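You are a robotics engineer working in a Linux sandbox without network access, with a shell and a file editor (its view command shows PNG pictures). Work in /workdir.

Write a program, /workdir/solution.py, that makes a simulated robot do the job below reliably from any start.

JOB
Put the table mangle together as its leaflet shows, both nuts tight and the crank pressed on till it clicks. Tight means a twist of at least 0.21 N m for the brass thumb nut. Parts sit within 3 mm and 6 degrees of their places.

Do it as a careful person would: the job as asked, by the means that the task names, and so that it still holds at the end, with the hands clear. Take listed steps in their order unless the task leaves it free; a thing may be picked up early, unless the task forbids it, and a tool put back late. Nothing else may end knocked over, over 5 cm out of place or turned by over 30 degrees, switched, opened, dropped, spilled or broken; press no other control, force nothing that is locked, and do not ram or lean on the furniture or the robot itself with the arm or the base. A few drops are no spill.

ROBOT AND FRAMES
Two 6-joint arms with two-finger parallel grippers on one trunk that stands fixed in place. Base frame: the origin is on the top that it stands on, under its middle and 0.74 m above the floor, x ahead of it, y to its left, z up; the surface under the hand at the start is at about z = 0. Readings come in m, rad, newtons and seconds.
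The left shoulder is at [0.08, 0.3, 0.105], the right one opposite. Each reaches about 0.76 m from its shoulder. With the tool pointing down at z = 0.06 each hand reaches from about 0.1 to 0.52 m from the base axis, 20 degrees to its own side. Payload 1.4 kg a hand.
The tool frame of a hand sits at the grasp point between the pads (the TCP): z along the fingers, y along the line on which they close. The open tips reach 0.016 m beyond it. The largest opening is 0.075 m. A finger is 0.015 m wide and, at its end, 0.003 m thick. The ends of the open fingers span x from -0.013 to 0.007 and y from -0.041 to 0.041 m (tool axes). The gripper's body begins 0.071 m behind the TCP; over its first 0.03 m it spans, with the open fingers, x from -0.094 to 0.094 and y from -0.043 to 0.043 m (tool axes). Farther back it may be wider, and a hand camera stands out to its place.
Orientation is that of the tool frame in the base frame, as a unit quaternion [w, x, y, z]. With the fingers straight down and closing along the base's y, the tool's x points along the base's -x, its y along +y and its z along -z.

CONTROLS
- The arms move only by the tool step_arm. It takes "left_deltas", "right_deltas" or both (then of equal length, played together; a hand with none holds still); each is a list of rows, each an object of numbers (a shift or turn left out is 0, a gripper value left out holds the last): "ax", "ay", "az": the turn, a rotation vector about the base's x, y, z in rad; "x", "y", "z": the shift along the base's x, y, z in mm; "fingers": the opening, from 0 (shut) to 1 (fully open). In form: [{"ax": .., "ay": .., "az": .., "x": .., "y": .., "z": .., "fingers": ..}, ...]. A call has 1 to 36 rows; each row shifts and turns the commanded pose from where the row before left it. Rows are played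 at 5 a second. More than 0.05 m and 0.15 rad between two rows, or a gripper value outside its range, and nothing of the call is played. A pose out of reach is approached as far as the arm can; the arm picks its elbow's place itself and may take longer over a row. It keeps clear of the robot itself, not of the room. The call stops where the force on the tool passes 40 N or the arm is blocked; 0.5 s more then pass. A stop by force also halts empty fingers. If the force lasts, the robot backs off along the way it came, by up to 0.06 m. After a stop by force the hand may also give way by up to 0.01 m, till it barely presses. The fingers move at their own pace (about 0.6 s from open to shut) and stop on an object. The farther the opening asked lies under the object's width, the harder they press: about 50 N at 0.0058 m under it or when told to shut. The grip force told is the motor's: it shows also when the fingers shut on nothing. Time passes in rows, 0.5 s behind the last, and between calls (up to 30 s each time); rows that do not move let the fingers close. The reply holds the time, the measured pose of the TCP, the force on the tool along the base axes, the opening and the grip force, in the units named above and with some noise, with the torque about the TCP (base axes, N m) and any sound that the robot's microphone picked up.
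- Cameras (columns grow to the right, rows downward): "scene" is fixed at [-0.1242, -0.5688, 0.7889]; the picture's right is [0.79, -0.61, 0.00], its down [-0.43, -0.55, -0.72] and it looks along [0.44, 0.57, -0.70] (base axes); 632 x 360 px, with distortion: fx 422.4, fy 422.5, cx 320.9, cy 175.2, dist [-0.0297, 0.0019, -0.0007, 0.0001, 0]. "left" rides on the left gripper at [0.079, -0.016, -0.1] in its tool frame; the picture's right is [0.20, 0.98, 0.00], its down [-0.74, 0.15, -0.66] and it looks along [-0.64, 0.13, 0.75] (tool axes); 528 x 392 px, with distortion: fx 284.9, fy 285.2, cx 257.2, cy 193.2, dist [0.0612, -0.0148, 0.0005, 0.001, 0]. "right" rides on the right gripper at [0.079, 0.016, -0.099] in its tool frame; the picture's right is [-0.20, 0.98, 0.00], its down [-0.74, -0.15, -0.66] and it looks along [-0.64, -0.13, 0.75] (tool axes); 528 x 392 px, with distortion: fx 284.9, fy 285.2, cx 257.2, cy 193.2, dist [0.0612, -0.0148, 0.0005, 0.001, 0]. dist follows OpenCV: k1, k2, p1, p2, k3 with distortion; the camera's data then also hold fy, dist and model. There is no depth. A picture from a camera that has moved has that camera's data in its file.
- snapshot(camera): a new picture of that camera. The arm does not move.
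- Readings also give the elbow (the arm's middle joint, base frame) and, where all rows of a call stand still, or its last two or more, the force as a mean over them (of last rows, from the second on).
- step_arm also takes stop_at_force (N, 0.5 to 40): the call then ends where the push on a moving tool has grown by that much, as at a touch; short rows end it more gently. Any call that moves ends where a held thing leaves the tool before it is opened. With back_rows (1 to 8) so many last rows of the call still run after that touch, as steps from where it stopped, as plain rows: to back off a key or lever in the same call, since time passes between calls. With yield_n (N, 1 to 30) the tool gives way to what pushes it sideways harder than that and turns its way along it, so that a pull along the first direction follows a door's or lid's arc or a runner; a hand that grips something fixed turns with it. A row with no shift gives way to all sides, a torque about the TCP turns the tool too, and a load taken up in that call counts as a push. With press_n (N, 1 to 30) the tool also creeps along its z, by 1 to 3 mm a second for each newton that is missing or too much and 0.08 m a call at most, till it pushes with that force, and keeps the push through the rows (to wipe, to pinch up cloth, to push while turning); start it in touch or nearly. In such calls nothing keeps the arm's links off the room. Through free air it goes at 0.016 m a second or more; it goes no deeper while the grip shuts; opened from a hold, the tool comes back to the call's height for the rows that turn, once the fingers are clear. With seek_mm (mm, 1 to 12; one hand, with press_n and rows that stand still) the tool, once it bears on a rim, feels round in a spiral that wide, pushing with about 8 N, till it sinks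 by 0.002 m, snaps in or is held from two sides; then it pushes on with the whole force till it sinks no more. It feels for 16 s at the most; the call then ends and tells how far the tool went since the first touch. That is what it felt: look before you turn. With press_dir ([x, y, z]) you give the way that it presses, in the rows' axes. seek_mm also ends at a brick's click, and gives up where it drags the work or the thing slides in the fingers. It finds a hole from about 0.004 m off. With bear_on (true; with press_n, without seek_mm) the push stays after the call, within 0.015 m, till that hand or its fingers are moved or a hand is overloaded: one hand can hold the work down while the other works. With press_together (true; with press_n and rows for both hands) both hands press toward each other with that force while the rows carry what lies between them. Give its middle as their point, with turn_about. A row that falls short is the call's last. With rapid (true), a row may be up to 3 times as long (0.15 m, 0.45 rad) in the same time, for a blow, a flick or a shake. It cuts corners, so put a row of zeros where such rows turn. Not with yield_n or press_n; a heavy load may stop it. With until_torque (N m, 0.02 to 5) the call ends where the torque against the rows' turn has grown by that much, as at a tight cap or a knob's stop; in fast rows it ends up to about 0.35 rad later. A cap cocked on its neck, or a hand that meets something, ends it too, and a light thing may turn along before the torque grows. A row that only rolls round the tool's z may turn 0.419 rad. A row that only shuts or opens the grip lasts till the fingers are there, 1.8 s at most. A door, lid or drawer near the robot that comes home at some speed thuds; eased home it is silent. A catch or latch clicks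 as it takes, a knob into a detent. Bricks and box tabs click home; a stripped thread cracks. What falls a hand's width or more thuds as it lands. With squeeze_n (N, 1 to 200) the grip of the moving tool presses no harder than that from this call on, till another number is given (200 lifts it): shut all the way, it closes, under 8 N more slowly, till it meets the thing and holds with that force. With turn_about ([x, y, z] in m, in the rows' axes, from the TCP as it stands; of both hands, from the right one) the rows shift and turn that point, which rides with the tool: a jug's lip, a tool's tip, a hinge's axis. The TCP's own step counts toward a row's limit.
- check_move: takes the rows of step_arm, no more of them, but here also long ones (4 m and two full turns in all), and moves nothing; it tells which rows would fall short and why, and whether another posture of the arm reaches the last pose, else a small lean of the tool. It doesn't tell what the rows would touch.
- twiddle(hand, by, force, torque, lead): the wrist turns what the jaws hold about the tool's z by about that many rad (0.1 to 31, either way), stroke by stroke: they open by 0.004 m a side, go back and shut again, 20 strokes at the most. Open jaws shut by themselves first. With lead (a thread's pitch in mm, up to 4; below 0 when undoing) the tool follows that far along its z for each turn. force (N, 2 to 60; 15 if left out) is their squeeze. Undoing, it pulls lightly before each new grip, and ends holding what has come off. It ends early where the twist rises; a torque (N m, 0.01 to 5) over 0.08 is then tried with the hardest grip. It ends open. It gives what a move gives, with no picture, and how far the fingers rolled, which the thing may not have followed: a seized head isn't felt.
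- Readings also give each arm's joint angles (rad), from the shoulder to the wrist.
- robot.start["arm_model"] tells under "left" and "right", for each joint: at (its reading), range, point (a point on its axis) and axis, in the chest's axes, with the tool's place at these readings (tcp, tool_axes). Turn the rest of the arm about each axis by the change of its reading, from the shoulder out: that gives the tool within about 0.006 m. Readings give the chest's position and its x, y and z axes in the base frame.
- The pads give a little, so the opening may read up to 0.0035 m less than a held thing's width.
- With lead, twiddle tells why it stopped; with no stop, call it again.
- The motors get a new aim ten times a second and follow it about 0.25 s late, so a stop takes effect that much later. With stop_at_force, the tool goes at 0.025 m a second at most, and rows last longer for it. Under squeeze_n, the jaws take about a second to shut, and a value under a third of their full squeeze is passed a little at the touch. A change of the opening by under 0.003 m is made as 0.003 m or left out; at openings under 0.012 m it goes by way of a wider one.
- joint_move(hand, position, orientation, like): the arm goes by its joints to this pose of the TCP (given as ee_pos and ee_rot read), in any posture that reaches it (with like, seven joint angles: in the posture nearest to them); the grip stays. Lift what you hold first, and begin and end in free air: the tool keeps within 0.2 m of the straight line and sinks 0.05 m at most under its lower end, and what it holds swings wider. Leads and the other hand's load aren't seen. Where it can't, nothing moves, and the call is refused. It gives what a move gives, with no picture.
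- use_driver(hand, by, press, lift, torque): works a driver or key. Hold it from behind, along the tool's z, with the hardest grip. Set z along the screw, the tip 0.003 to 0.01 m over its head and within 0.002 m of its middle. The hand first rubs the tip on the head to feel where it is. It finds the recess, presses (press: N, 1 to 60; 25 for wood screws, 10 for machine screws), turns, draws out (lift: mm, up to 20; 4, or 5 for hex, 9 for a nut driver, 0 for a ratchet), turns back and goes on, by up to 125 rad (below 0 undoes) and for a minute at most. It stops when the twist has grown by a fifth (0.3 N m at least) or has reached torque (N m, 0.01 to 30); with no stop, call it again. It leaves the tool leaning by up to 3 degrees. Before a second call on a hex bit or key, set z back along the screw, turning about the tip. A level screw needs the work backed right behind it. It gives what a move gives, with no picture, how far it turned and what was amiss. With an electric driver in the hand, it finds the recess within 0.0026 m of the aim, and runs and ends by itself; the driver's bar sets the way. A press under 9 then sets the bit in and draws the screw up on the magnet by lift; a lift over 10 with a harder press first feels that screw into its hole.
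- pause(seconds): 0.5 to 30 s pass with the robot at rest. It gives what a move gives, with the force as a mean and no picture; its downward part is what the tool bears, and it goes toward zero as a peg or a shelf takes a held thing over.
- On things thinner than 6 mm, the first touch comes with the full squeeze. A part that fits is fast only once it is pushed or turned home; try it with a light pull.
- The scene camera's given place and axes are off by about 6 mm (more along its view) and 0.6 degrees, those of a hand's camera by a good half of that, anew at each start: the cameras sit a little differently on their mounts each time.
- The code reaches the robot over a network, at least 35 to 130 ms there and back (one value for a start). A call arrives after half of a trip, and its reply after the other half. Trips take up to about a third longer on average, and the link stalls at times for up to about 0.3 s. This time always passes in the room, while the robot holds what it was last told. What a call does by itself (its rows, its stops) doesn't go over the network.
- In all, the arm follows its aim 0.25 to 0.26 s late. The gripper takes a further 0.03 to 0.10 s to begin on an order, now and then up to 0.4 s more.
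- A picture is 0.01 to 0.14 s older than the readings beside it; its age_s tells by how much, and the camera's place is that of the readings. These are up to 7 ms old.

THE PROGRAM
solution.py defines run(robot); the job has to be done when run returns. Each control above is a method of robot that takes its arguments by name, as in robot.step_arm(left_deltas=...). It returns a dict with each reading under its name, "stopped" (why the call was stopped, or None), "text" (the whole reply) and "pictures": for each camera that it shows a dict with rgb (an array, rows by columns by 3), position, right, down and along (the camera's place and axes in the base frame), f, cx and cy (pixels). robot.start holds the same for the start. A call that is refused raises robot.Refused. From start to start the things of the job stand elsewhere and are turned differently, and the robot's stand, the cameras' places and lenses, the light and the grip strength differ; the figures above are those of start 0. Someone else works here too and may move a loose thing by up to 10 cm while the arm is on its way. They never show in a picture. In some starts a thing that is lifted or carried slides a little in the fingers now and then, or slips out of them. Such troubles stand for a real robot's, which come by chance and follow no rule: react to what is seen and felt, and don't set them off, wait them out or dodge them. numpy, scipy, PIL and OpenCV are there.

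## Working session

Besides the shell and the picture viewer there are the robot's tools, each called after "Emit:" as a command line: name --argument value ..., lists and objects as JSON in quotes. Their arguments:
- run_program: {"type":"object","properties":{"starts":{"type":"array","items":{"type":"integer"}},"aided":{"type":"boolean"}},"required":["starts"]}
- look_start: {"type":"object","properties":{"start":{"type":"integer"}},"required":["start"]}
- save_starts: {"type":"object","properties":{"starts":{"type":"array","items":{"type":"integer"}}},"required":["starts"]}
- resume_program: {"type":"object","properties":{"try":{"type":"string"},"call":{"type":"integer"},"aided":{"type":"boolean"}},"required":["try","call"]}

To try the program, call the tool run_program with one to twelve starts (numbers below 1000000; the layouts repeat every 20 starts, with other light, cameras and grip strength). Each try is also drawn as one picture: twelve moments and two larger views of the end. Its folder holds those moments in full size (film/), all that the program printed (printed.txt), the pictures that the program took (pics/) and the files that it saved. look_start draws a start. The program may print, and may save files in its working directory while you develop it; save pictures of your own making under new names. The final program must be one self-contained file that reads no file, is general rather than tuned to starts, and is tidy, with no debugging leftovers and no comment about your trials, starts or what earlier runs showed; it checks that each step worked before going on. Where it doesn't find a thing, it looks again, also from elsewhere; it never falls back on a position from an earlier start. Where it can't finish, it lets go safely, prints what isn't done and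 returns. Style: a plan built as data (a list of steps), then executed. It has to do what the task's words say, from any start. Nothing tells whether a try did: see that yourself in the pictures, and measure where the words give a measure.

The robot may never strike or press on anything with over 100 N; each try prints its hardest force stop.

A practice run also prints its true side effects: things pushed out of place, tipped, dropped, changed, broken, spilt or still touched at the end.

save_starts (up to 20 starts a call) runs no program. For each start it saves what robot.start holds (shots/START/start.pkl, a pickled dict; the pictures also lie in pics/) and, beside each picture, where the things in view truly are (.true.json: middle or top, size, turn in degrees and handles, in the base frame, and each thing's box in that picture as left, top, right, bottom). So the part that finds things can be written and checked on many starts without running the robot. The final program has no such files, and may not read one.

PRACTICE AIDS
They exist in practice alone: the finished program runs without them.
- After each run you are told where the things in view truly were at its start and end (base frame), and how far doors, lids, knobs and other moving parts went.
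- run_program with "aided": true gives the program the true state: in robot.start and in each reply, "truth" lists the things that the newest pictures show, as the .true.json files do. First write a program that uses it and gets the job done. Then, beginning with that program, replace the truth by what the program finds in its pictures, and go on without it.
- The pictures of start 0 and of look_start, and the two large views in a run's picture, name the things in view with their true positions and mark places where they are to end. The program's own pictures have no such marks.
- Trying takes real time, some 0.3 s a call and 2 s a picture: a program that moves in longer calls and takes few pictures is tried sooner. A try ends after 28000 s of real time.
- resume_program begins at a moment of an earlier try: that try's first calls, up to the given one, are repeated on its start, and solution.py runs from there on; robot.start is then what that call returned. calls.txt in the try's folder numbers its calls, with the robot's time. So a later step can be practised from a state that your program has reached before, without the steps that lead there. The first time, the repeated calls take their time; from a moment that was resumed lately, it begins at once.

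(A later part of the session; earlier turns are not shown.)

```bash
cd /workdir && cat src/50_belief.py src/60_planning.py
```

```text
# ----------------------------------------------------------------------------
# What is believed: one Kalman filter over the arms' errors and the things' poses
# ----------------------------------------------------------------------------

def sigmas(millimetres, degrees):
    return np.r_[np.ones(3) * millimetres, np.ones(3) * degrees * DEG]


class Body:
    """Something with a pose on a parent: the table (None), an arm or another body."""

    def __init__(self, name, solid, local, parent=None):
        self.name, self.solid, self.local, self.parent = name, solid, local, parent
        self.slots = None

    def placed(self, change=None):
        pose = self.local if change is None else self.local @ motion(change[self.slots])
        return pose if self.parent is None else self.parent.placed(change) @ pose

    def correct(self, change):
        self.local = self.local @ motion(change)


def lineage(body):
    return [] if body is None else [body] + lineage(body.parent)


def relative(a, b, change=None):
    return b.placed(change) if a is None else inverse(a.placed(change)) @ b.placed(change)


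class Belief:
    def __init__(self):
        self.bodies, self.covariance = [], np.zeros((0, 0))

    def add(self, body, sigma):
        known = len(self.covariance)
        body.slots = np.arange(known, known + len(sigma))
        self.bodies.append(body)
        self.covariance = np.pad(self.covariance, (0, len(sigma)))
        self.loosen(body.slots, sigma)
        return body

    def loosen(self, slots, sigma, keep=1.0):
        """Keep a share of the present errors and add new ones."""
        self.covariance[slots] *= keep
        self.covariance[:, slots] *= keep
        self.covariance[slots, slots] += np.square(sigma)

    def assume(self, body, parent, local):
        """Take a body to be exactly at a pose on a parent."""
        body.parent, body.local = parent, local
        self.loosen(body.slots, np.zeros(6), keep=0.0)

    def widen(self, body, covariance):
        self.covariance[np.ix_(body.slots, body.slots)] += covariance

    def slope(self, a, b):
        """How the pose of b, seen from a, changes with each error."""
        size = len(self.covariance)
        slope, back = np.zeros((6, size)), inverse(relative(a, b))
        for body in set(lineage(a)) ^ set(lineage(b)):
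            for slot in body.slots:
                step = back @ relative(a, b, 1e-6 * (np.arange(size) == slot))
                slope[:, slot] = 1e6 * np.r_[step[:3, 3], step[2, 1], step[0, 2], step[1, 0]]
        return slope

    def doubt(self, a, b):
        slope = self.slope(a, b)
        return slope @ self.covariance @ slope.T

    def learn(self, slope, information, evidence):
        """Take in a measurement of slope @ errors, given in information form."""
        cross = self.covariance @ slope.T
        gain = cross @ np.linalg.inv(np.eye(len(slope)) + information @ slope @ cross)
        change = gain @ evidence
        self.covariance = self.covariance - gain @ information @ cross.T
        self.covariance = (self.covariance + self.covariance.T) / 2
        for body in self.bodies:
            body.correct(change[body.slots])


# ----------------------------------------------------------------------------
# Driving an arm whose joints are springs with friction
# ----------------------------------------------------------------------------

OFFSET_SIGMA = np.array([0.8, 0.9, 0.8, 2.8, 1.5, 3.5]) * DEG
TOOL_SIGMA = 5.0
SLACK_SIGMA = np.array([0.07, 0.05, 0.05, 0.09, 0.12, 0.09]) * DEG
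BACKLASH = np.array([0.13, 0, 0, 0, 0.02, 0.04]) * DEG
FRICTION = np.array([0.15, 0.33, 0.2, 0.27, 0.24, 0.22]) * DEG
STIFFNESS = np.array([80.0, 80, 80, 10, 10, 10]) * 1000
AIM_SIGMA = sigmas(0.5, 0.08)
LEVER = np.array([450.0, 450, 350, 250, 170, 100])


class Trouble(Exception):
    """Something did not go as planned."""


class Arm:
    """An arm, and as a body of the belief its tool frame.

    Joint angles are the true ones; only `aim` and `link` are in the motors' terms.
    """

    def __init__(self, hand, belief, reading):
        self.name, self.belief = hand, belief
        self.load = self.grasp = self.escape = None
        self.parent = belief.add(Body("base", None, arm_base(hand)), sigmas((14, 9, 7), (0.35, 0.65, 0.5)))
        self.error = np.zeros(12)
        belief.add(self, np.r_[OFFSET_SIGMA, SLACK_SIGMA])
        self.camera = belief.add(Body("camera", None, camera_mount(hand), self), sigmas((2.5, 2.5, 3.5), 0.25))
        self.link = self.motors(reading)
        self.aim, self.push = link_poses(arm_base(hand), self.link)[-1], np.zeros(6)
        self.bias, self.band, self.weight, self.weighs_at = np.zeros(6), FRICTION.copy(), 0.0, np.zeros(3)
        self.drive_doubt = np.diag(np.square(np.r_[np.full(6, 0.2 * DEG), 0.3 * FRICTION, 0]))
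        self.gap = FULL_GAP
        self.read(reading)
        belief.learn(belief.slope(None, self)[:3], np.eye(3) / TOOL_SIGMA ** 2, np.zeros(3))

    @property
    def offsets(self):
        return self.error[:6] + self.error[6:]

    @property
    def joints(self):
        return self.link + self.offsets

    @property
    def solid(self):
        return fingers_solid(round(self.gap, 1))

    def placed(self, change=None):
        extra = 0 if change is None else change[self.slots[:6]] + change[self.slots[6:]]
        return link_poses(self.parent.placed(change), self.joints + extra)[-1]

    def correct(self, change):
        self.error = self.error + change

    def solve(self, tool):
        return solve_joints(self.parent.local, tool)

    def room(self, joints):
        return joint_room(joints - self.offsets)

    def motors(self, reading):
        w, x, y, z = reading[self.name + "_ee_rot"]
        pose = shift(*1000 * np.array(reading[self.name + "_ee_pos"]))
        pose[:3, :3] = Rotation.from_quat([x, y, z, w]).as_matrix()
        return solve_joints(arm_base(self.name), pose)

    def read(self, reading):
        self.follow(self.motors(reading))
        self.gap = 1000 * reading[self.name + "_finger_gap"]
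        self.force = np.array(reading[self.name + "_ft_force"])
        self.torque = np.array(reading[self.name + "_wrist_torque"])

    def follow(self, motors):
        self.motor_joints = motors
        self.link = np.clip(self.link, motors - BACKLASH, motors + BACKLASH)

    def lead(self, joints, force, point):
        """How far the joints' aims must lead for the tool to exert a force at one of its points."""
        poses = link_poses(self.parent.local, joints)
        levers = apply(poses[-1], point) - np.array([pose[:3, 3] for pose in poses[:6]])
        return (np.cross(levers, force) * [pose[:3, axis] for pose, axis in zip(poses, AXES)]).sum(1) / STIFFNESS

    def bear(self, weight, point):
        self.weight, self.weighs_at = weight, point
        self.drive_doubt[12] = self.drive_doubt[:, 12] = 0
        self.drive_doubt[12, 12] = (0.25 * weight) ** 2

    def rows(self, path, fingers, leads):
        """The rows for a path of joint angles; each joint is led by what friction and loads hold back."""
        rows, last = [], self.joints
        for joints, lead in zip(path, np.broadcast_to(leads, path.shape)):
            moving = np.abs(joints - last) * LEVER > 0.2
            self.push = np.where(moving, np.sign(joints - last), self.push)
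            last = np.where(moving, joints, last)
            lead = lead + self.bias + self.push * self.band + self.lead(joints, self.weight * Z, self.weighs_at)
            aim = link_poses(arm_base(self.name), joints - self.offsets + lead)[-1]
            step = np.round((aim - self.aim)[:3, 3], 1)
            spin = np.round(Rotation.from_matrix(aim[:3, :3] @ self.aim[:3, :3].T).as_rotvec(), 3)
            self.aim[:3, 3] += step
            self.aim[:3, :3] = turn(spin)[:3, :3] @ self.aim[:3, :3]
            rows.append(dict(zip(("x", "y", "z", "ax", "ay", "az"), map(float, [*step, *spin]))))
            if fingers is not None:
                rows[-1]["fingers"] = float(np.clip(fingers / FULL_GAP, 0, 1))
        return rows

    def lose_aim(self):
        """The robot has cut a move short, so that its aim is known only from where the arm rests."""
        lead = self.bias + self.push * self.band + self.lead(self.joints, self.weight * Z, self.weighs_at)
        self.aim = link_poses(arm_base(self.name), self.motor_joints + lead)[-1]
        self.drive_doubt[:6, :6] += np.diag(FRICTION ** 2)

    def travelled(self, distance):
        """After a move the small errors are partly new."""
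        keep = 0.99 * math.exp(-distance / 0.3)
        self.error[6:] *= keep
        self.belief.loosen(self.slots[6:], SLACK_SIGMA * math.sqrt(1 - keep ** 2), keep)
        drift = (0.012 + 0.08 * (1 - keep)) * DEG
        self.drive_doubt += np.diag(np.square(np.r_[np.full(6, drift), 0.015 * FRICTION, 0]))

    def learn_drive(self, moved):
        """A joint that was moved in free air rests on an edge of its friction band."""
        base = arm_base(self.name)
        command = solve_joints(base, self.aim)
        scatter = np.array([solve_joints(base, self.aim @ motion(step)) - command for step in np.diag(AIM_SIGMA)])[:, moved]
        slope = np.c_[np.eye(6), np.diag(self.push), self.lead(self.joints, Z, self.weighs_at)][moved]
        surprise = (command - self.motor_joints)[moved] - slope @ np.r_[self.bias, self.band, self.weight]
        cross = self.drive_doubt @ slope.T
        trust = np.linalg.inv(slope @ cross + scatter.T @ scatter + (0.06 * DEG) ** 2 * np.eye(len(slope)))
        if np.isfinite(trust).all():
            gain = cross @ trust / max(1.0, math.sqrt(surprise @ trust @ surprise) / 4)
            change = gain @ surprise
            self.bias, self.weight = self.bias + change[:6], self.weight + change[12]
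            self.band = np.clip(self.band + change[6:12], 0.2 * FRICTION, 3 * FRICTION)
            self.drive_doubt -= gain @ cross.T


# ----------------------------------------------------------------------------
# Free space, routes and viewpoints
# ----------------------------------------------------------------------------

POLE_RADIUS = 75.0
FAR = 40.0


def box_distance(points, middle, half):
    out = np.abs(points - middle) - half
    return np.linalg.norm(np.maximum(out, 0), axis=-1) + np.minimum(out.max(-1), 0)


def leeway(arm, joints, gap):
    """How far the hand is from the zones round the arms' feet that the robot itself keeps it out of."""
    poses, balls = link_poses(np.eye(4), joints - arm.offsets), hand_balls(arm.name, round(gap))
    balls = balls[(balls[:, 3] > 7) | (np.arange(len(balls)) % 3 == 0)]
    centres = apply(poses[-1], balls[:, :3])
    feet = [box_distance(centres, (0, y, 0), (22, 82, 54)) for y in (0, -600 * SIDE[arm.name])]
    turret = box_distance(centres @ poses[0][:, :3, :3], (10, 0, 116), (37, 15, 28))
    return (np.min([*feet, turret], 0) - balls[:, 3] - 21).min(1)


def arm_balls(arm, joints, gap, load=None):
    """Centres (for each set of joint angles) and radii of the balls that fill an arm and its load."""
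    poses = link_poses(arm.parent.local, joints)
    groups = [(poses[k], balls) for k, balls in LINK_BALLS.items()] + [(poses[-1], hand_balls(arm.name, round(gap)))]
    if load is not None:
        groups.append((poses[-1], np.c_[load, np.full(len(load), 2.0)]))
    return (np.concatenate([apply(pose, balls[:, :3]) for pose, balls in groups], -2),
            np.concatenate([balls[:, 3] for _, balls in groups]))


class Space:
    """The free space of one arm among placed solids, zones to keep out of and the other arm."""

    def __init__(self, arm, placed, zones, other, other_postures):
        self.arm, self.zones = arm, zones
        points = [apply(pose, solid.surface) for solid, pose in placed]
        self.tree = cKDTree(np.vstack(points + [-1000 * Z]), balanced_tree=False, compact_nodes=False)
        centres, radii = arm_balls(other, np.atleast_2d(other_postures), other.gap)
        picks = (radii > 10) | (np.arange(len(radii)) % 6 == 0)
        bases = [apply(each.parent.local, BASE_BALLS[:, :3]) for each in (arm, other)]
        self.balls = np.vstack([*centres[:, picks], *bases])
        self.radii = np.r_[np.tile(radii[picks] + 20, len(centres)), BASE_BALLS[:, 3] + 5, BASE_BALLS[:, 3] + 14]

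    def clearance(self, joints, gap, load=None, floor=0.0):
        """The least room round the arm for each set of joint angles, up to FAR."""
        joints = np.atleast_2d(joints)
        centres, radii = arm_balls(self.arm, joints, gap, load)
        upper = len(LINK_BALLS[1])
        room = np.minimum(centres[..., 2] - floor, np.hypot(centres[..., 0], centres[..., 1]) - POLE_RADIUS)
        for zone in self.zones:
            room = np.minimum(room, zone.distance(centres))
        for group in (radii < 15, radii >= 15):
            near = self.tree.query(centres[:, group], distance_upper_bound=FAR + radii[group].max())[0]
            room[:, group] = np.minimum(room[:, group], near)
        room = np.minimum(np.minimum((room - radii).min(1), leeway(self.arm, joints, gap)), FAR)
        picks = np.flatnonzero((radii > 10) | (np.arange(len(radii)) % 6 == 0))
        picks = picks[picks >= upper + len(LINK_BALLS[2])]
        outer = centres[:, picks]
        between = cdist(outer.reshape(-1, 3), self.balls).reshape(*outer.shape[:2], -1) - self.radii
        own = np.linalg.norm(outer[:, :, None] - centres[:, None, :upper], axis=3) - radii[:upper] - 14
        return np.minimum(room, (np.minimum(between.min(2), own.min(2)) - radii[picks]).min(1))

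    def passable(self, a, b, gap, load, margins):
        """Is the straight way between two postures clear? Near an end its own margin will do."""
        length = (np.abs(b - a) * LEVER).sum()
        parts = spread(0, 1, 12 / max(length, 1))
        needed = np.minimum(margins[1], np.minimum(margins[0] + 0.15 * length * parts,
                                                   margins[2] + 0.15 * length * (1 - parts)))
        joints = a + np.outer(parts, b - a)
        return all((self.clearance(joints[k::5], gap, load) >= needed[k::5]).all()
                   for k in (2, 0, 4, 1, 3) if k < len(parts))

    def route(self, start, goal, gap, load=None, margin=16.0):
        """Postures to pass through on a clear way, or None."""
        first, last = np.minimum(self.clearance(np.array([start, goal]), gap, load) - 1, margin)
        if self.passable(start, goal, gap, load, (first, margin, last)):
            return [goal]
        generator = np.random.default_rng(0)
        tools = link_poses(self.arm.parent.local, np.array([start, goal]))[-1]
        for scatter in (0.1, 0.2, 0.35, 0.55):
            ends = []
            for end, tool, least in ((start, tools[0], first), (goal, tools[1], last)):
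                lifts = generator.uniform(0, 0.7, (60, 1)) * (0, -0.7, 0, -0.6, 0, 0)
                ways = np.vstack([end + lifts + scatter * generator.normal(size=(60, 6)),
                                  [self.arm.solve(shift(z=up) @ tool) for up in (30, 60, 100)]])
                ways = ways[self.arm.room(ways) > 0.04]
                ways = ways[self.clearance(ways, gap, load) > margin]
                ways = ways[np.argsort(np.abs((ways - end) * LEVER).sum(1))]
                clear = (way for way in ways[:25] if self.passable(end, way, gap, load, (least, margin, margin)))
                ends.append([end] + [way for way, _ in zip(clear, range(8))])
            pairs = sorted(((a, b) for a in ends[0] for b in ends[1]),
                           key=lambda pair: np.abs(np.diff([start, *pair, goal], axis=0) * LEVER).sum())
            for a, b in pairs:
                if self.passable(a, b, gap, load, (first if a is start else margin, margin, last if b is goal else margin)):
                    return [way for way in (a, b) if way is not start and way is not goal] + [goal]
        return None


def joint_path(arm, start, postures, pace=1.0):
    """Joint angles row by row through the postures, easing in and out."""
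    points = np.array([start, *postures])
    fine = np.vstack([np.linspace(a, b, 40, endpoint=False) for a, b in zip(points, points[1:])] + [points[-1:]])
    tools = link_poses(arm.parent.local, fine)[-1]
    steps = np.array([apart(a, b) for a, b in zip(tools, tools[1:])]) / (36 * pace, 0.11 * pace)
    effort = np.r_[0, np.cumsum(np.maximum(steps.max(1), np.abs(np.diff(fine, axis=0)).max(1) / (0.14 * pace)) + 1e-9)]
    count = int(math.ceil(effort[-1])) + 2
    speeds = np.minimum(1, np.minimum(np.arange(count) + 0.6, np.arange(count)[::-1] + 0.4) / 1.6)
    marks = np.cumsum(speeds) / speeds.sum() * effort[-1]
    return np.stack([np.interp(marks, effort, column) for column in fine.T], 1)


def viewpoints(arm, target, distances, pixel=(0.0, -0.2)):
    """Joint angles from which the camera sees a point just beyond the fingertips."""
    ray = unit([*pixel, 1.0])
    level = turn(unit(np.cross(ray, Z) + 1e-9), math.acos(ray[2]))
    rolls = np.array([turn(Z, roll) for roll in np.arange(0, 360, 15) * DEG]) @ level @ inverse(arm.camera.local)
    eyes = np.array([shift(*target) @ turn(Z, bearing) @ turn(Y, (90 + dip) * DEG) @ shift(z=-distance)
                     for bearing in np.arange(0, 360, 15) * DEG for dip in (12, 25, 40, 55, 70) for distance in distances])
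    joints = arm.solve(eyes[:, None] @ rolls)
    return joints[(arm.room(joints) > 0.08) & (np.abs(joints[..., 0]) < 2.1)]


@lru_cache(maxsize=None)
def open_sight(hand):
    """On a grid of directions from the camera: which of them pass the open fingers and the palm."""
    flat = np.stack(np.meshgrid(np.arange(-45, 46), np.arange(-33, 34), indexing="ij"), -1).reshape(-1, 2) / 50
    back = inverse(camera_mount(hand))
    depth = cast_all([(fingers_solid(FULL_GAP), back), (OWN_PALM, back)], unit(np.c_[flat, np.ones(len(flat))]))[0]
    passing = np.isinf(depth).reshape(91, 67).astype(np.uint8)
    return cv2.erode(passing, np.ones((7, 7)), borderType=cv2.BORDER_CONSTANT, borderValue=0).astype(bool)


def unhidden(hand, seen):
    """Which points, in the camera's frame, show well inside the picture and beside the fingers."""
    cells = np.clip(np.round(50 * seen[..., :2] / np.maximum(seen[..., 2:], 1)) + (45, 33), 0, (90, 66)).astype(int)
    return open_sight(hand)[cells[..., 0], cells[..., 1]] & (seen[..., 2] > 40)


def sharpness(doubt, marks, eyes, shown):
    """How well a body's marks would be known after seeing those that show from each eye, on a log scale."""
    slopes = np.array([np.c_[np.eye(3), np.cross(np.eye(3), mark).T] for mark in marks])
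    squares = slopes.swapaxes(1, 2) @ slopes
    rays = marks - eyes[:, None]
    weights = shown / (0.2 + (0.005 * np.linalg.norm(rays, axis=2)) ** 2) / 2
    along = np.einsum("mna,nai->mni", unit(rays), slopes)
    information = np.einsum("mn,nij->mij", weights, squares) - (along * weights[..., None]).swapaxes(1, 2) @ along
    left = np.linalg.inv(np.eye(6) + doubt @ information) @ doubt
    return -0.5 * np.log(np.einsum("mij,ji->m", left, squares.mean(0)))
```

```bash
cd /workdir && cat src/65_grasping.py
```

```text
# ----------------------------------------------------------------------------
# Kinds of parts, their seats in the frame, and the choice of grasps
# ----------------------------------------------------------------------------

PAD = 8.0
LIFT = 40.0
OPENING = 15.0
UNFIT = 99.0

# The pads close along `line` on `width`, at the distance `back` before `centre` as the tool comes. In a pinch
# that `swivels` the part can turn between the pads.
Pinch = namedtuple("Pinch", "centre line width cost back swivels", defaults=(0.0, 0.0, False))
Grasp = namedtuple("Grasp", "tool width cost swivels")
Hold = namedtuple("Hold", "cost arm grasp pose joints attitude", defaults=(0,))


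class Kind:
    """A sort of part: its shape, the turns that leave it alike, how it can lie and where it can be pinched."""

    def __init__(self, name, solid, colour, pinches, ups=(Z,), axis=Z, order=1, flips=False, squeeze=25.0, weight=0.2):
        self.name, self.solid, self.colour, self.squeeze, self.weight = name, solid, colour, squeeze, weight
        self.axis, self.order, self.flips, self.middle = axis, order, flips, solid.surface.mean(0)
        self.size = np.ptp(solid.corners, axis=0).max()
        self.ends = [np.eye(4), shift(*self.middle) @ turn(X, math.pi) @ shift(*-self.middle)][:1 + flips]
        self.alike = np.array([end @ turn(axis, 2 * math.pi * k / order) for end in self.ends for k in range(order)])
        self.load = thinned(solid.surface, max(5.0, self.size / 24))
        self.rests = [self.resting(unit(up)) for up in ups]
        self.grasps = [grasp for pinch in pinches for grasp in self.grasps_for(pinch)]
        self.tools = np.array([grasp.tool for grasp in self.grasps])

    def resting(self, up):
        """The pose in which the part lies on the origin with one of its directions pointing up."""
        pose = turn(unit(np.cross(up, Z)) if abs(up[2]) < 1 else X, math.acos(up[2])) @ shift(*-self.middle)
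        return shift(z=-apply(pose, self.solid.surface)[:, 2].min()) @ pose

    def headings(self, rest, step):
        """The turns about the vertical that give unlike poses of a lying part."""
        upright = abs((rest[:3, :3] @ self.axis)[2]) > 0.99
        return np.arange(0, 360 / (self.order if upright else 1), step) * DEG

    def tilt_step(self, pinch):
        return 5 if pinch.swivels else 15 if pinch.back or self.axis[1] else 7.5 if self.size < 100 else 5

    def grasps_for(self, pinch):
        balls, ahead = hand_balls("left", pinch.width + 8), across(pinch.line)[0]
        for side in BOTH:
            level = shift(*pinch.centre)
            level[:3, :3] = np.array([np.cross(side * pinch.line, ahead), side * pinch.line, ahead]).T
            for tilt in np.arange(0, 360, self.tilt_step(pinch)) * DEG:
                tool = level @ turn(Y, tilt) @ shift(z=-PAD - pinch.back)
                if (self.solid.distance(apply(tool, balls[:, :3])) - balls[:, 3]).min() > 2:
                    yield Grasp(tool, pinch.width, pinch.cost, pinch.swivels)

    def nearest(self, pose, like):
        """Of the poses that are as good as `pose`, the one that is nearest to `like`."""
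        pose = min(pose @ self.alike, key=lambda other: apart(other, like)[1])
        if self.order > 2:
            u, v = across(self.axis)
            seen = pose[:3, :3].T @ like[:3, :3]
            return pose @ turn(self.axis, math.atan2(v @ seen @ u - u @ seen @ v, u @ seen @ u + v @ seen @ v))
        return pose


def roller_kind(name, solid, colour, weight):
    return Kind(name, solid, colour, [Pinch((0, 0, 0), X, 44)], axis=Y, order=24, squeeze=200, weight=weight)


def slider_kind(name, solid, colour, top, middle, ups, weight):
    pinches = [Pinch((0, 0, top), Y, 15), Pinch((0, 0, middle), Y, 15, 0.25, 6), Pinch((0, 0, middle), X, 27, 0.25, 6)]
    return Kind(name, solid, colour, pinches, ups, order=2, weight=weight)


FRAMES = Kind("frame", FRAME, "green", [], order=2)
BEARINGS = slider_kind("bearing", BEARING, "metal", 20.5, 11, (Z, Y, X, -Z), 0.6)
BLOCKS = slider_kind("pressure block", BLOCK, "cream", 24, 16, (Z, Y, X), 0.2)
SPRINGS = Kind("spring", SPRING, "red", [Pinch((0, 0, 17), Y, 16.3), Pinch((0, 0, 14), Y, 16.3, 0.2, 5)], (Z, X),
               order=24, flips=True)
NUTS = Kind("nut", NUT, "metal", [Pinch((0, 0, 14.5), Y, 28), Pinch((0, 0, 11), Y, 28, 0.25, 3),
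                                  Pinch((0, 0, 7), Y, 28, 0.3)], (Z, -Z, X, (0.65, 0, 0.76)), order=24)
WOOD_ROLLERS = roller_kind("wooden roller", WOOD_ROLLER, "wood", 4.0)
RUBBER_ROLLERS = roller_kind("rubber roller", RUBBER_ROLLER, "blue", 5.5)
BEAMS = Kind("top beam", BEAM, "green", [Pinch((0, y, z), X, width, cost + abs(y) / 150) for y in (-20, 0, 20)
                                         for z, width, cost in ((21, 13.6, 0), (10.5, 60, 0.05))],
             order=2, squeeze=200, weight=4.0)
BOARDS = Kind("feed board", BOARD, "wood", [Pinch((19.25, y, z), X, 11.5, abs(y) / 300 + (z - 20) / 30)
                                            for y in (-50, -25, 0, 25, 50) for z in (20, 24)], squeeze=200, weight=0.7)
CRANKS = Kind("crank", CRANK, "green", [Pinch(HANDLE, X, 19, 0, 1, True), Pinch((0, -7, 0), X, 22, 0.1, 1),
                                        Pinch((32, -20, 0), Y, 8, 0.1, 1)], (Z, -Z), squeeze=200, weight=0.8)
ROLLERS, METALS = (WOOD_ROLLERS, RUBBER_ROLLERS), (BEARINGS, NUTS)
KINDS = (FRAMES, *ROLLERS, *METALS, BLOCKS, SPRINGS, BEAMS, BOARDS, CRANKS)


class Part(Body):
    """One of the mangle's parts: loose on the table, in a hand or in a seat of the frame."""

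    def __init__(self, kind):
        super().__init__(kind.name, kind.solid, np.eye(4))
        self.kind, self.seat, self.setbacks = kind, None, np.zeros((2, len(kind.grasps)))

    @property
    def middle(self):
        return apply(self.placed(), self.kind.middle)

    def wobble(self, sigma):
        """The covariance of errors along and about the parent's axes, turning about the pads or the middle."""
        back = inverse(self.local)
        pivot = apply(back, PAD * Z) if isinstance(self.parent, Arm) else self.kind.middle
        carry = np.kron(np.eye(2), back[:3, :3])
        carry[:3, 3:] = np.cross(pivot, back[:3, :3].T).T
        return carry @ np.diag(sigma ** 2) @ carry.T

    def straying(self):
        """The covariance of a move that the part may have made unnoticed."""
        if isinstance(self.parent, Arm):
            return self.wobble(sigmas((4, 0.3, 4), (0.6, 9, 0.6)))
        if self.seat is not None:
            return self.wobble(sigmas(1 + 5 * np.abs(self.seat.out), (3, 3, 1)))
        return self.wobble(sigmas((5, 5, 0.05), (0.02, 0.02, min(10.0, 400 / self.kind.size))))


# A seat is a pose in the frame. The part goes in against `out`, in one of the `attitudes`. Along that way it
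# waits at `hover`, meets the frame at `entry`, is safely in from `enough` on and is let go at `release`.
@dataclass(eq=False)
class Seat:
    pose: np.ndarray
    attitudes: list
    out: np.ndarray
    hover: float
    entry: float
    enough: float
    release: float
    play: float


# A way of holding a part as it goes in, and the shifts that the hand has to make once it is in.
Attitude = namedtuple("Attitude", "pose cost onward", defaults=((),))

BEARING_Z, WOOD_Z, RUBBER_Z, BLOCK_Z, THREAD_Z, TIGHT_Z = 34.0, 58.0, 102.0, 102.0, 171.5, 165.0


def seat_at(pose, heights, leans=(0,), lean_axis=Y, play=1.1):
    attitudes = [Attitude(pose @ turn(unit(lean_axis), lean * DEG), 0.05 * abs(lean)) for lean in leans]
    return Seat(pose, attitudes, Z, *np.array(heights) - pose[2, 3], play)


def bearing_seat(side):
    return seat_at(shift(0, side * POST_Y, BEARING_Z), POST_TOP + np.array([40, 0, -4, -8]))


def roller_seat(z):
    return seat_at(shift(z=z), (STUD_TOP + 25, POST_TOP + 22, z + 4, z), play=2.0)


def block_seat(side):
    return seat_at(shift(0, side * POST_Y, BLOCK_Z), POST_TOP + np.array([40, 0, -5, -11]))


def spring_seat(side):
    return seat_at(shift(0, side * POST_Y, BLOCK_Z + 26.5), BLOCK_Z + np.array([62, 38, 33, 27.5]))


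def nut_seat(side):
    return seat_at(shift(-side * STUD_X, side * POST_Y, THREAD_Z), STUD_TOP + np.array([12, 0, -3, -6]), play=0.6)


def board_seat(side):
    pose = turn(Z, (1 - side) * math.pi / 2) @ shift(PIN_X + 4, 0, SHELF_TOP)
    return seat_at(pose, PIN_TOP + np.array([13, 1, -4, -9]), (0, 2, 4, 6, 8))


def beam_seat():
    return seat_at(shift(z=PILLAR_TOP), STUD_TOP + np.array([8, 0, -3, -24]), range(0, -13, -2), (-STUD_X, POST_Y, 0))


def crank_seat():
    """The crank goes on with its arm about level, and is then let down by its handle till it hangs."""
    hanging, attitudes = shift(0, -146, RUBBER_Z) @ turn(Y, math.pi / 2), []
    for angle in np.array([-105, -90, -75, -60, 60, 75, 90, 105]) * DEG:
        arc = [apply(hanging @ turn(Y, part * angle), HANDLE) for part in np.linspace(1, 0, 5)]
        attitudes.append(Attitude(hanging @ turn(Y, angle), 0.3 * abs(abs(angle) - math.pi / 2), arc[1:] - arc[0]))
    return Seat(hanging, attitudes, -Y, 30, 16, 8, 2, 0.8)


def strain(joints, room, tools):
    """The cost of a posture that is near the joints' limits or has the tool far from upright."""
    leaning = np.arccos(np.clip(-tools[..., 2, 2], -1, 1))
    cost = 1.2 * np.clip(1 - room / 0.22, 0, 1) ** 2 + 0.15 * leaning ** 2 + 0.03 * np.abs(joints[..., 4:]).sum(-1)
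    return np.where(room > 0.045, cost + 0.3, UNFIT)


def holds(space, kind, pose, way, floor=0.0, opening=OPENING, wanted=None):
    """For each grasp the best hold with which the arm can move a part from a pose by each shift of a way."""
    arm = space.arm
    indices = np.arange(len(kind.grasps)) if wanted is None else wanted
    poses = pose @ kind.alike
    tools = poses[:, None] @ kind.tools[indices]
    joints = np.array([arm.solve(shift(*step) @ tools) for step in way])
    costs = strain(joints[0], arm.room(joints).min(0), tools)
    costs[np.abs(np.nan_to_num(joints[0] - joints[-1])).max(-1) > 1.0] = UNFIT
    found = {}
    for column in np.flatnonzero((costs < UNFIT).any(0)):
        grasp = kind.grasps[indices[column]]
        rows = [row for row in np.argsort(costs[:, column])[:12] if costs[row, column] < UNFIT]
        gap = min(grasp.width + opening, FULL_GAP)
        clear = space.clearance(joints[:, rows, column].reshape(-1, 6), gap, floor=floor).reshape(len(way), -1).min(0)
        total = np.where(clear > 0.3, costs[rows, column] + 0.4 * np.clip(1 - clear / 4, 0, 1) ** 2 + grasp.cost, UNFIT)
        if total.min() < UNFIT:
            row = rows[total.argmin()]
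            found[indices[column]] = Hold(total.min(), arm, grasp, poses[row], joints[:, row, column])
    return found


def bottom(kind, pose):
    return apply(pose, kind.solid.surface)[:, 2].min()


def lifting_holds(space, kind, pose, wanted=None):
    return holds(space, kind, pose, [0 * Z, LIFT * Z], bottom(kind, pose), wanted=wanted)


def seating_holds(space, kind, frame, seat):
    found = {}
    for attitude, (pose, cost, onward) in enumerate(seat.attitudes):
        way = [seat.release * seat.out, *onward, seat.entry * seat.out, seat.hover * seat.out]
        wanted = np.flatnonzero([grasp.swivels or not len(onward) for grasp in kind.grasps])
        for index, hold in holds(space, kind, frame @ pose, way @ frame[:3, :3].T, opening=6, wanted=wanted).items():
            if index not in found or hold.cost + cost < found[index].cost:
                found[index] = hold._replace(cost=hold.cost + cost, attitude=attitude)
    return found


def hold_costs(kind, found):
    return np.array([found[index].cost if index in found else UNFIT for index in range(len(kind.grasps))])


def rough_costs(arm, kind, rest, spots):
    """For a part lying at each spot: the cost of each grasp, going by the arm's joints and the table alone."""
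    costs = np.full((len(spots), len(kind.grasps)), UNFIT)
    for index, grasp in enumerate(kind.grasps):
        tools, balls = rest @ kind.alike @ grasp.tool, hand_balls(arm.name, grasp.width + OPENING)
        tools = tools[(apply(tools, balls[:, :3])[..., 2] - balls[:, 3]).min(1) > 0.3]
        if len(tools):
            tools = spots[:, None] @ tools
            joints = np.array([arm.solve(shift(z=up) @ tools) for up in (0, LIFT)])
            costs[:, index] = strain(joints[0], arm.room(joints).min(0), tools).min(1) + grasp.cost
    return costs


def cheapest_chain(first, between, last, most=3):
    """The cheapest sequence of grasps, and of the resting places between them, from costs by grasp."""
    reach, trail, best = first, [], (UNFIT, [], [])
    for _ in range(most + 1):
        total = reach + last
        if total.min() < best[0]:
            grasps, places = [total.argmin()], []
            for put_with, taken_at in trail[::-1]:
                places.insert(0, taken_at[grasps[0]])
                grasps.insert(0, put_with[places[0]])
            best = total.min(), grasps, places
        if not len(between):
            break
        down = reach + between
        up = down.min(1)[:, None] + between
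        trail.append((down.argmin(1), up.argmin(0)))
        reach = up.min(0)
    return best
```

```bash
cd /workdir && cat src/70_robot.py
```

```text
# ----------------------------------------------------------------------------
# Moving and looking
# ----------------------------------------------------------------------------

PARKED = {hand: np.array([0.95 * side, -0.45, 1.0, 1.35, 0, 0]) for hand, side in SIDE.items()}
GOOD_FIT, FRAME_FIT = 0.3, 0.42
CLUTTER = 60.0


class Blocked(Trouble):
    """There is no clear way, and nothing has moved."""


class Dropped(Trouble):
    """The part has left the fingers."""


class Station:
    """The robot, and all that is known of the table before it."""

    def __init__(self, robot, kinds):
        self.robot, self.belief = robot, Belief()
        self.arms = {hand: Arm(hand, self.belief, robot.start) for hand in SIDE}
        self.frame, *self.parts = [self.belief.add(Part(kind), np.zeros(6)) for kind in (FRAMES, *kinds)]
        self.things, self.zones, self.clicks = [], [], 0

    def other(self, arm):
        return self.arms["left" if arm.name == "right" else "right"]

    def space(self, arm, without=(), parked=False, coming=()):
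        """An arm's free space with the other one parked, or as it is and in the postures to come."""
        other = self.other(arm)
        placed = [(thing.solid, thing.placed()) for thing in self.things if thing is not arm.load and thing not in without]
        return Space(arm, placed, self.zones, other, PARKED[other.name] if parked else [other.joints, *coming])

    def call(self, control, **arguments):
        reply = getattr(self.robot, control)(**arguments)
        for arm in self.arms.values():
            arm.read(reply)
        self.clicks += "click" in reply["text"] or "snap" in reply["text"]
        return reply

    def play(self, arm, path, fingers=None, free=True, leads=0.0, **options):
        """Go along a path of joint angles; `free` tells that nothing is touched on the way."""
        path = np.atleast_2d(path)
        if (arm.room(path) < -0.35).any():
            raise Trouble("a pose is out of the arm's reach")
        start = arm.joints
        for first in range(0, len(path), 36):
            piece, piece_leads = path[first:first + 36], np.broadcast_to(leads, path.shape)[first:first + 36]
            rows = arm.rows(piece, fingers, piece_leads)
            if len(piece) > 1:
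                arm.link = piece[-2] - arm.offsets
            try:
                reply = self.call("step_arm", **{arm.name + "_deltas": rows}, **options)
            except self.robot.Refused as refusal:
                self.call("pause", seconds=0.5)
                arm.lose_aim()
                raise Trouble(str(refusal)) from None
            if reply["stopped"]:
                arm.aim = link_poses(arm_base(arm.name), arm.motor_joints)[-1]
                raise (Dropped if "left the tool" in reply["stopped"] else Trouble)(reply["stopped"])
            if "out of reach" in reply["text"]:
                arm.lose_aim()
                free = False
        arm.travelled(np.abs(np.diff([start, *path], axis=0)).sum(0).max())
        moved = np.abs(path - start).max(0) * LEVER > 0.2
        if free and moved.any():
            arm.learn_drive(moved)

    def straight(self, arm, tool, step=8.0, **options):
        """Move the tool along a straight line, by so many mm a row."""
        start = arm.placed()
        distance, angle = apart(start, tool)
        count = int(max(distance, 250 * angle) / step) + 1
        self.play(arm, arm.solve(np.array([blend(start, tool, (k + 1) / count) for k in range(count)])), **options)

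    def settle(self, arm, tool, tolerance=0.6, tries=5, loose=Z):
        """Correct what friction leaves of a move, mainly across the loose way; tells how far off the tool still is."""
        for attempt in range(tries + 1):
            error = (arm.placed() - tool)[:3, 3]
            off = math.hypot(np.linalg.norm(error - 0.65 * (error @ loose) * loose), 40 * apart(arm.placed(), tool)[1])
            if off < tolerance or attempt == tries:
                return off
            self.straight(arm, tool)

    def travel(self, arm, joints, fingers=None, space=None):
        """Go through free air to a posture, with the fingers narrowed before or widened after."""
        if fingers is not None and fingers < arm.gap - 3:
            self.set_fingers(arm, fingers)
        load = None if arm.load is None else apply(arm.load.local, arm.load.kind.load)
        space = space or self.space(arm)
        route = space.route(arm.joints, joints, arm.gap, load) or space.route(arm.joints, joints, arm.gap, load, margin=7)
        if route is None:
            raise Blocked("no clear way")
        self.play(arm, joint_path(arm, arm.joints, route, 1.0 if load is None else 0.6))
        if self.settle(arm, link_poses(arm.parent.local, joints)[-1], 2.5, 2) > 12:
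            raise Trouble("the arm did not get where it was sent")
        if fingers is not None and fingers > arm.gap + 3:
            self.set_fingers(arm, fingers)

    def park(self, arm):
        if np.abs(arm.joints - PARKED[arm.name]).max() > 0.15:
            self.travel(arm, PARKED[arm.name])

    def set_fingers(self, arm, gap, **options):
        rows = [{"fingers": float(np.clip(gap / FULL_GAP, 0, 1))}, {}]
        self.call("step_arm", **{arm.name + "_deltas": rows}, **options)

    def snapshot(self, arm):
        shot = Shot(self.robot.snapshot(camera=arm.name)["pictures"][arm.name])
        arm.follow(solve_joints(arm_base(arm.name), shot.read @ inverse(camera_mount(arm.name))))
        return shot

    def in_sight(self, arm, without=None):
        """The solids that can hide something from an arm's camera, with their poses in it."""
        back, other = inverse(arm.camera.placed()), self.other(arm)
        solids = [(body.solid, body) for body in (arm, other, *self.things) if body is not without]
        return [(solid, back @ body.placed()) for solid, body in (*solids, (OWN_PALM, arm), (WRIST, other))]

    def suppose(self, part, parent, pose, sigma):
        self.belief.assume(part, parent, pose)
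        self.belief.widen(part, part.wobble(sigma))

    def measure(self, arm, shot, body):
        """Fit a body to a picture and, if it is there, learn from that. Tells whether it was."""
        pose, slope = relative(arm.camera, body), self.belief.slope(arm.camera, body)
        extents, rough = np.ptp(body.solid.corners, axis=0), 0.2 if body is self.frame or body is arm else 0.6
        line = pose[:3, :3].T @ apply(pose, body.solid.marks.mean(0))
        spans = np.maximum(np.roll(extents, 1), np.roll(extents, 2))
        noise = np.diag(np.square([0.2] * 3 + list(rough * 1.3 / spans)))
        noise[:3, :3] += np.outer(line, line) * (rough / np.median(extents)) ** 2
        prior = slope @ self.belief.covariance @ slope.T + noise + np.diag(np.square([0.4] * 3 + list(0.4 / spans)))
        least, fair = (FRAME_FIT, 0.48) if body is self.frame else (GOOD_FIT, 0.58)
        others = self.in_sight(arm, body)
        fit = best_fit(shot, body.solid, pose, prior, others, least + 0.1)
        if body is not arm and fit.support < fair and fit.count >= FEW_EDGES:
            wide = best_fit(shot, body.solid, pose, prior + body.straying(), others, fair + 0.1)
            if wide.support > max(fit.support + 0.15, 0.5) and wide.count >= 40:
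                fit, prior = wide, prior + body.straying()
                self.belief.widen(body, body.straying())
                self.strayed(body, wide)
        self.noted(arm, shot, body, pose, fit)
        if fit.support < least or fit.count < FEW_EDGES:
            return False
        soften = np.linalg.inv(np.eye(6) + 0.5 * fit.information @ noise)
        evidence = (fit.information + np.linalg.inv(prior)) @ fit.values
        self.belief.learn(slope, 0.5 * soften @ fit.information, 0.5 * soften @ evidence)
        return True

    def look(self, arm, *bodies):
        """Take a picture and measure the frame and the bodies in it; tells whether all of these were there."""
        shot = self.snapshot(arm)
        if self.frame not in bodies:
            self.measure(arm, shot, self.frame)
        return all([self.measure(arm, shot, body) for body in bodies])

    def take_view(self, arm, joints, points, worth, hiding, coming=()):
        """Go to the best of some postures for seeing points; worth(rows, eyes, shown) rates some of them."""
        cameras, other = link_poses(arm.parent.local, joints)[-1] @ arm.camera.local, self.other(arm)
        backs = np.linalg.inv(cameras)
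        seen = apply(backs, points)
        shown = unhidden(arm.name, seen)

        def ranked(rows):
            effort = 0.05 * np.abs(joints[rows] - arm.joints).sum(1)
            return rows[np.argsort(effort - worth(rows, cameras[rows, :3, 3], shown[rows]))]

        solids = [(thing.solid, thing.placed()) for thing in (*hiding, other)] + [(WRIST, other.placed())]
        space, order, clear = self.space(arm, coming=coming), ranked(np.arange(len(joints))), []
        for first in range(0, len(order), 80):
            batch = order[first:first + 80]
            clear += list(batch[space.clearance(joints[batch], FULL_GAP, floor=CLUTTER) > 18][:7])
            if len(clear) > 50:
                break
        for k in clear:
            shown[k] &= unblocked([(solid, backs[k] @ pose) for solid, pose in solids], seen[k])
        for k in ranked(np.array(clear, int))[:6]:
            with suppress(Blocked):
                self.travel(arm, joints[k], FULL_GAP, space)
                return True
        return False

    def view(self, arm, body, unlike=(), coming=()):
        """Take the camera to where it learns most about a body, in a posture unlike the given ones."""
        pose, marks = body.placed(), body.solid.marks
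        doubt = self.belief.doubt(None if body is self.frame else self.frame, body)
        joints = viewpoints(arm, apply(pose, marks.mean(0)), (160, 210, 270, 340))
        novelty = np.zeros(len(joints))
        if len(unlike):
            novelty = np.linalg.norm((joints[:, None] - unlike) * (1.5, 1, 1, 1, 1, 0.5), axis=2).min(1).clip(0, 1.4)

        def worth(rows, eyes, shown):
            return 2 * sharpness(doubt, marks, apply(inverse(pose), eyes), shown) + 2 * shown.mean(1) + 0.8 * novelty[rows]

        hiding = [thing for thing in self.things if thing is not body]
        return self.take_view(arm, joints, apply(pose, marks), worth, hiding, coming)

    def inspect(self, arm, body, unlike=()):
        """Look at a body from a good place; tells whether it was there."""
        return self.view(arm, body, unlike) and self.look(arm, body)

    def calibrate_camera(self, arm):
        """Find how the camera sits on its mount from the fingers in its pictures."""
        for gap in (25, 50, FULL_GAP):
            self.set_fingers(arm, gap)
            self.measure(arm, self.snapshot(arm), arm)

    def calibrate_arms(self):
        """Find each arm's errors from the frame, seen with the wrist in unlike postures."""
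        for arm in self.arms.values():
            self.park(self.other(arm))
            taken, good = [arm.joints], 0
            while good < 5:
                good += self.inspect(arm, self.frame, taken)
                taken.append(arm.joints)
                if len(taken) > 12:
                    raise Trouble("the frame cannot be made out")
```

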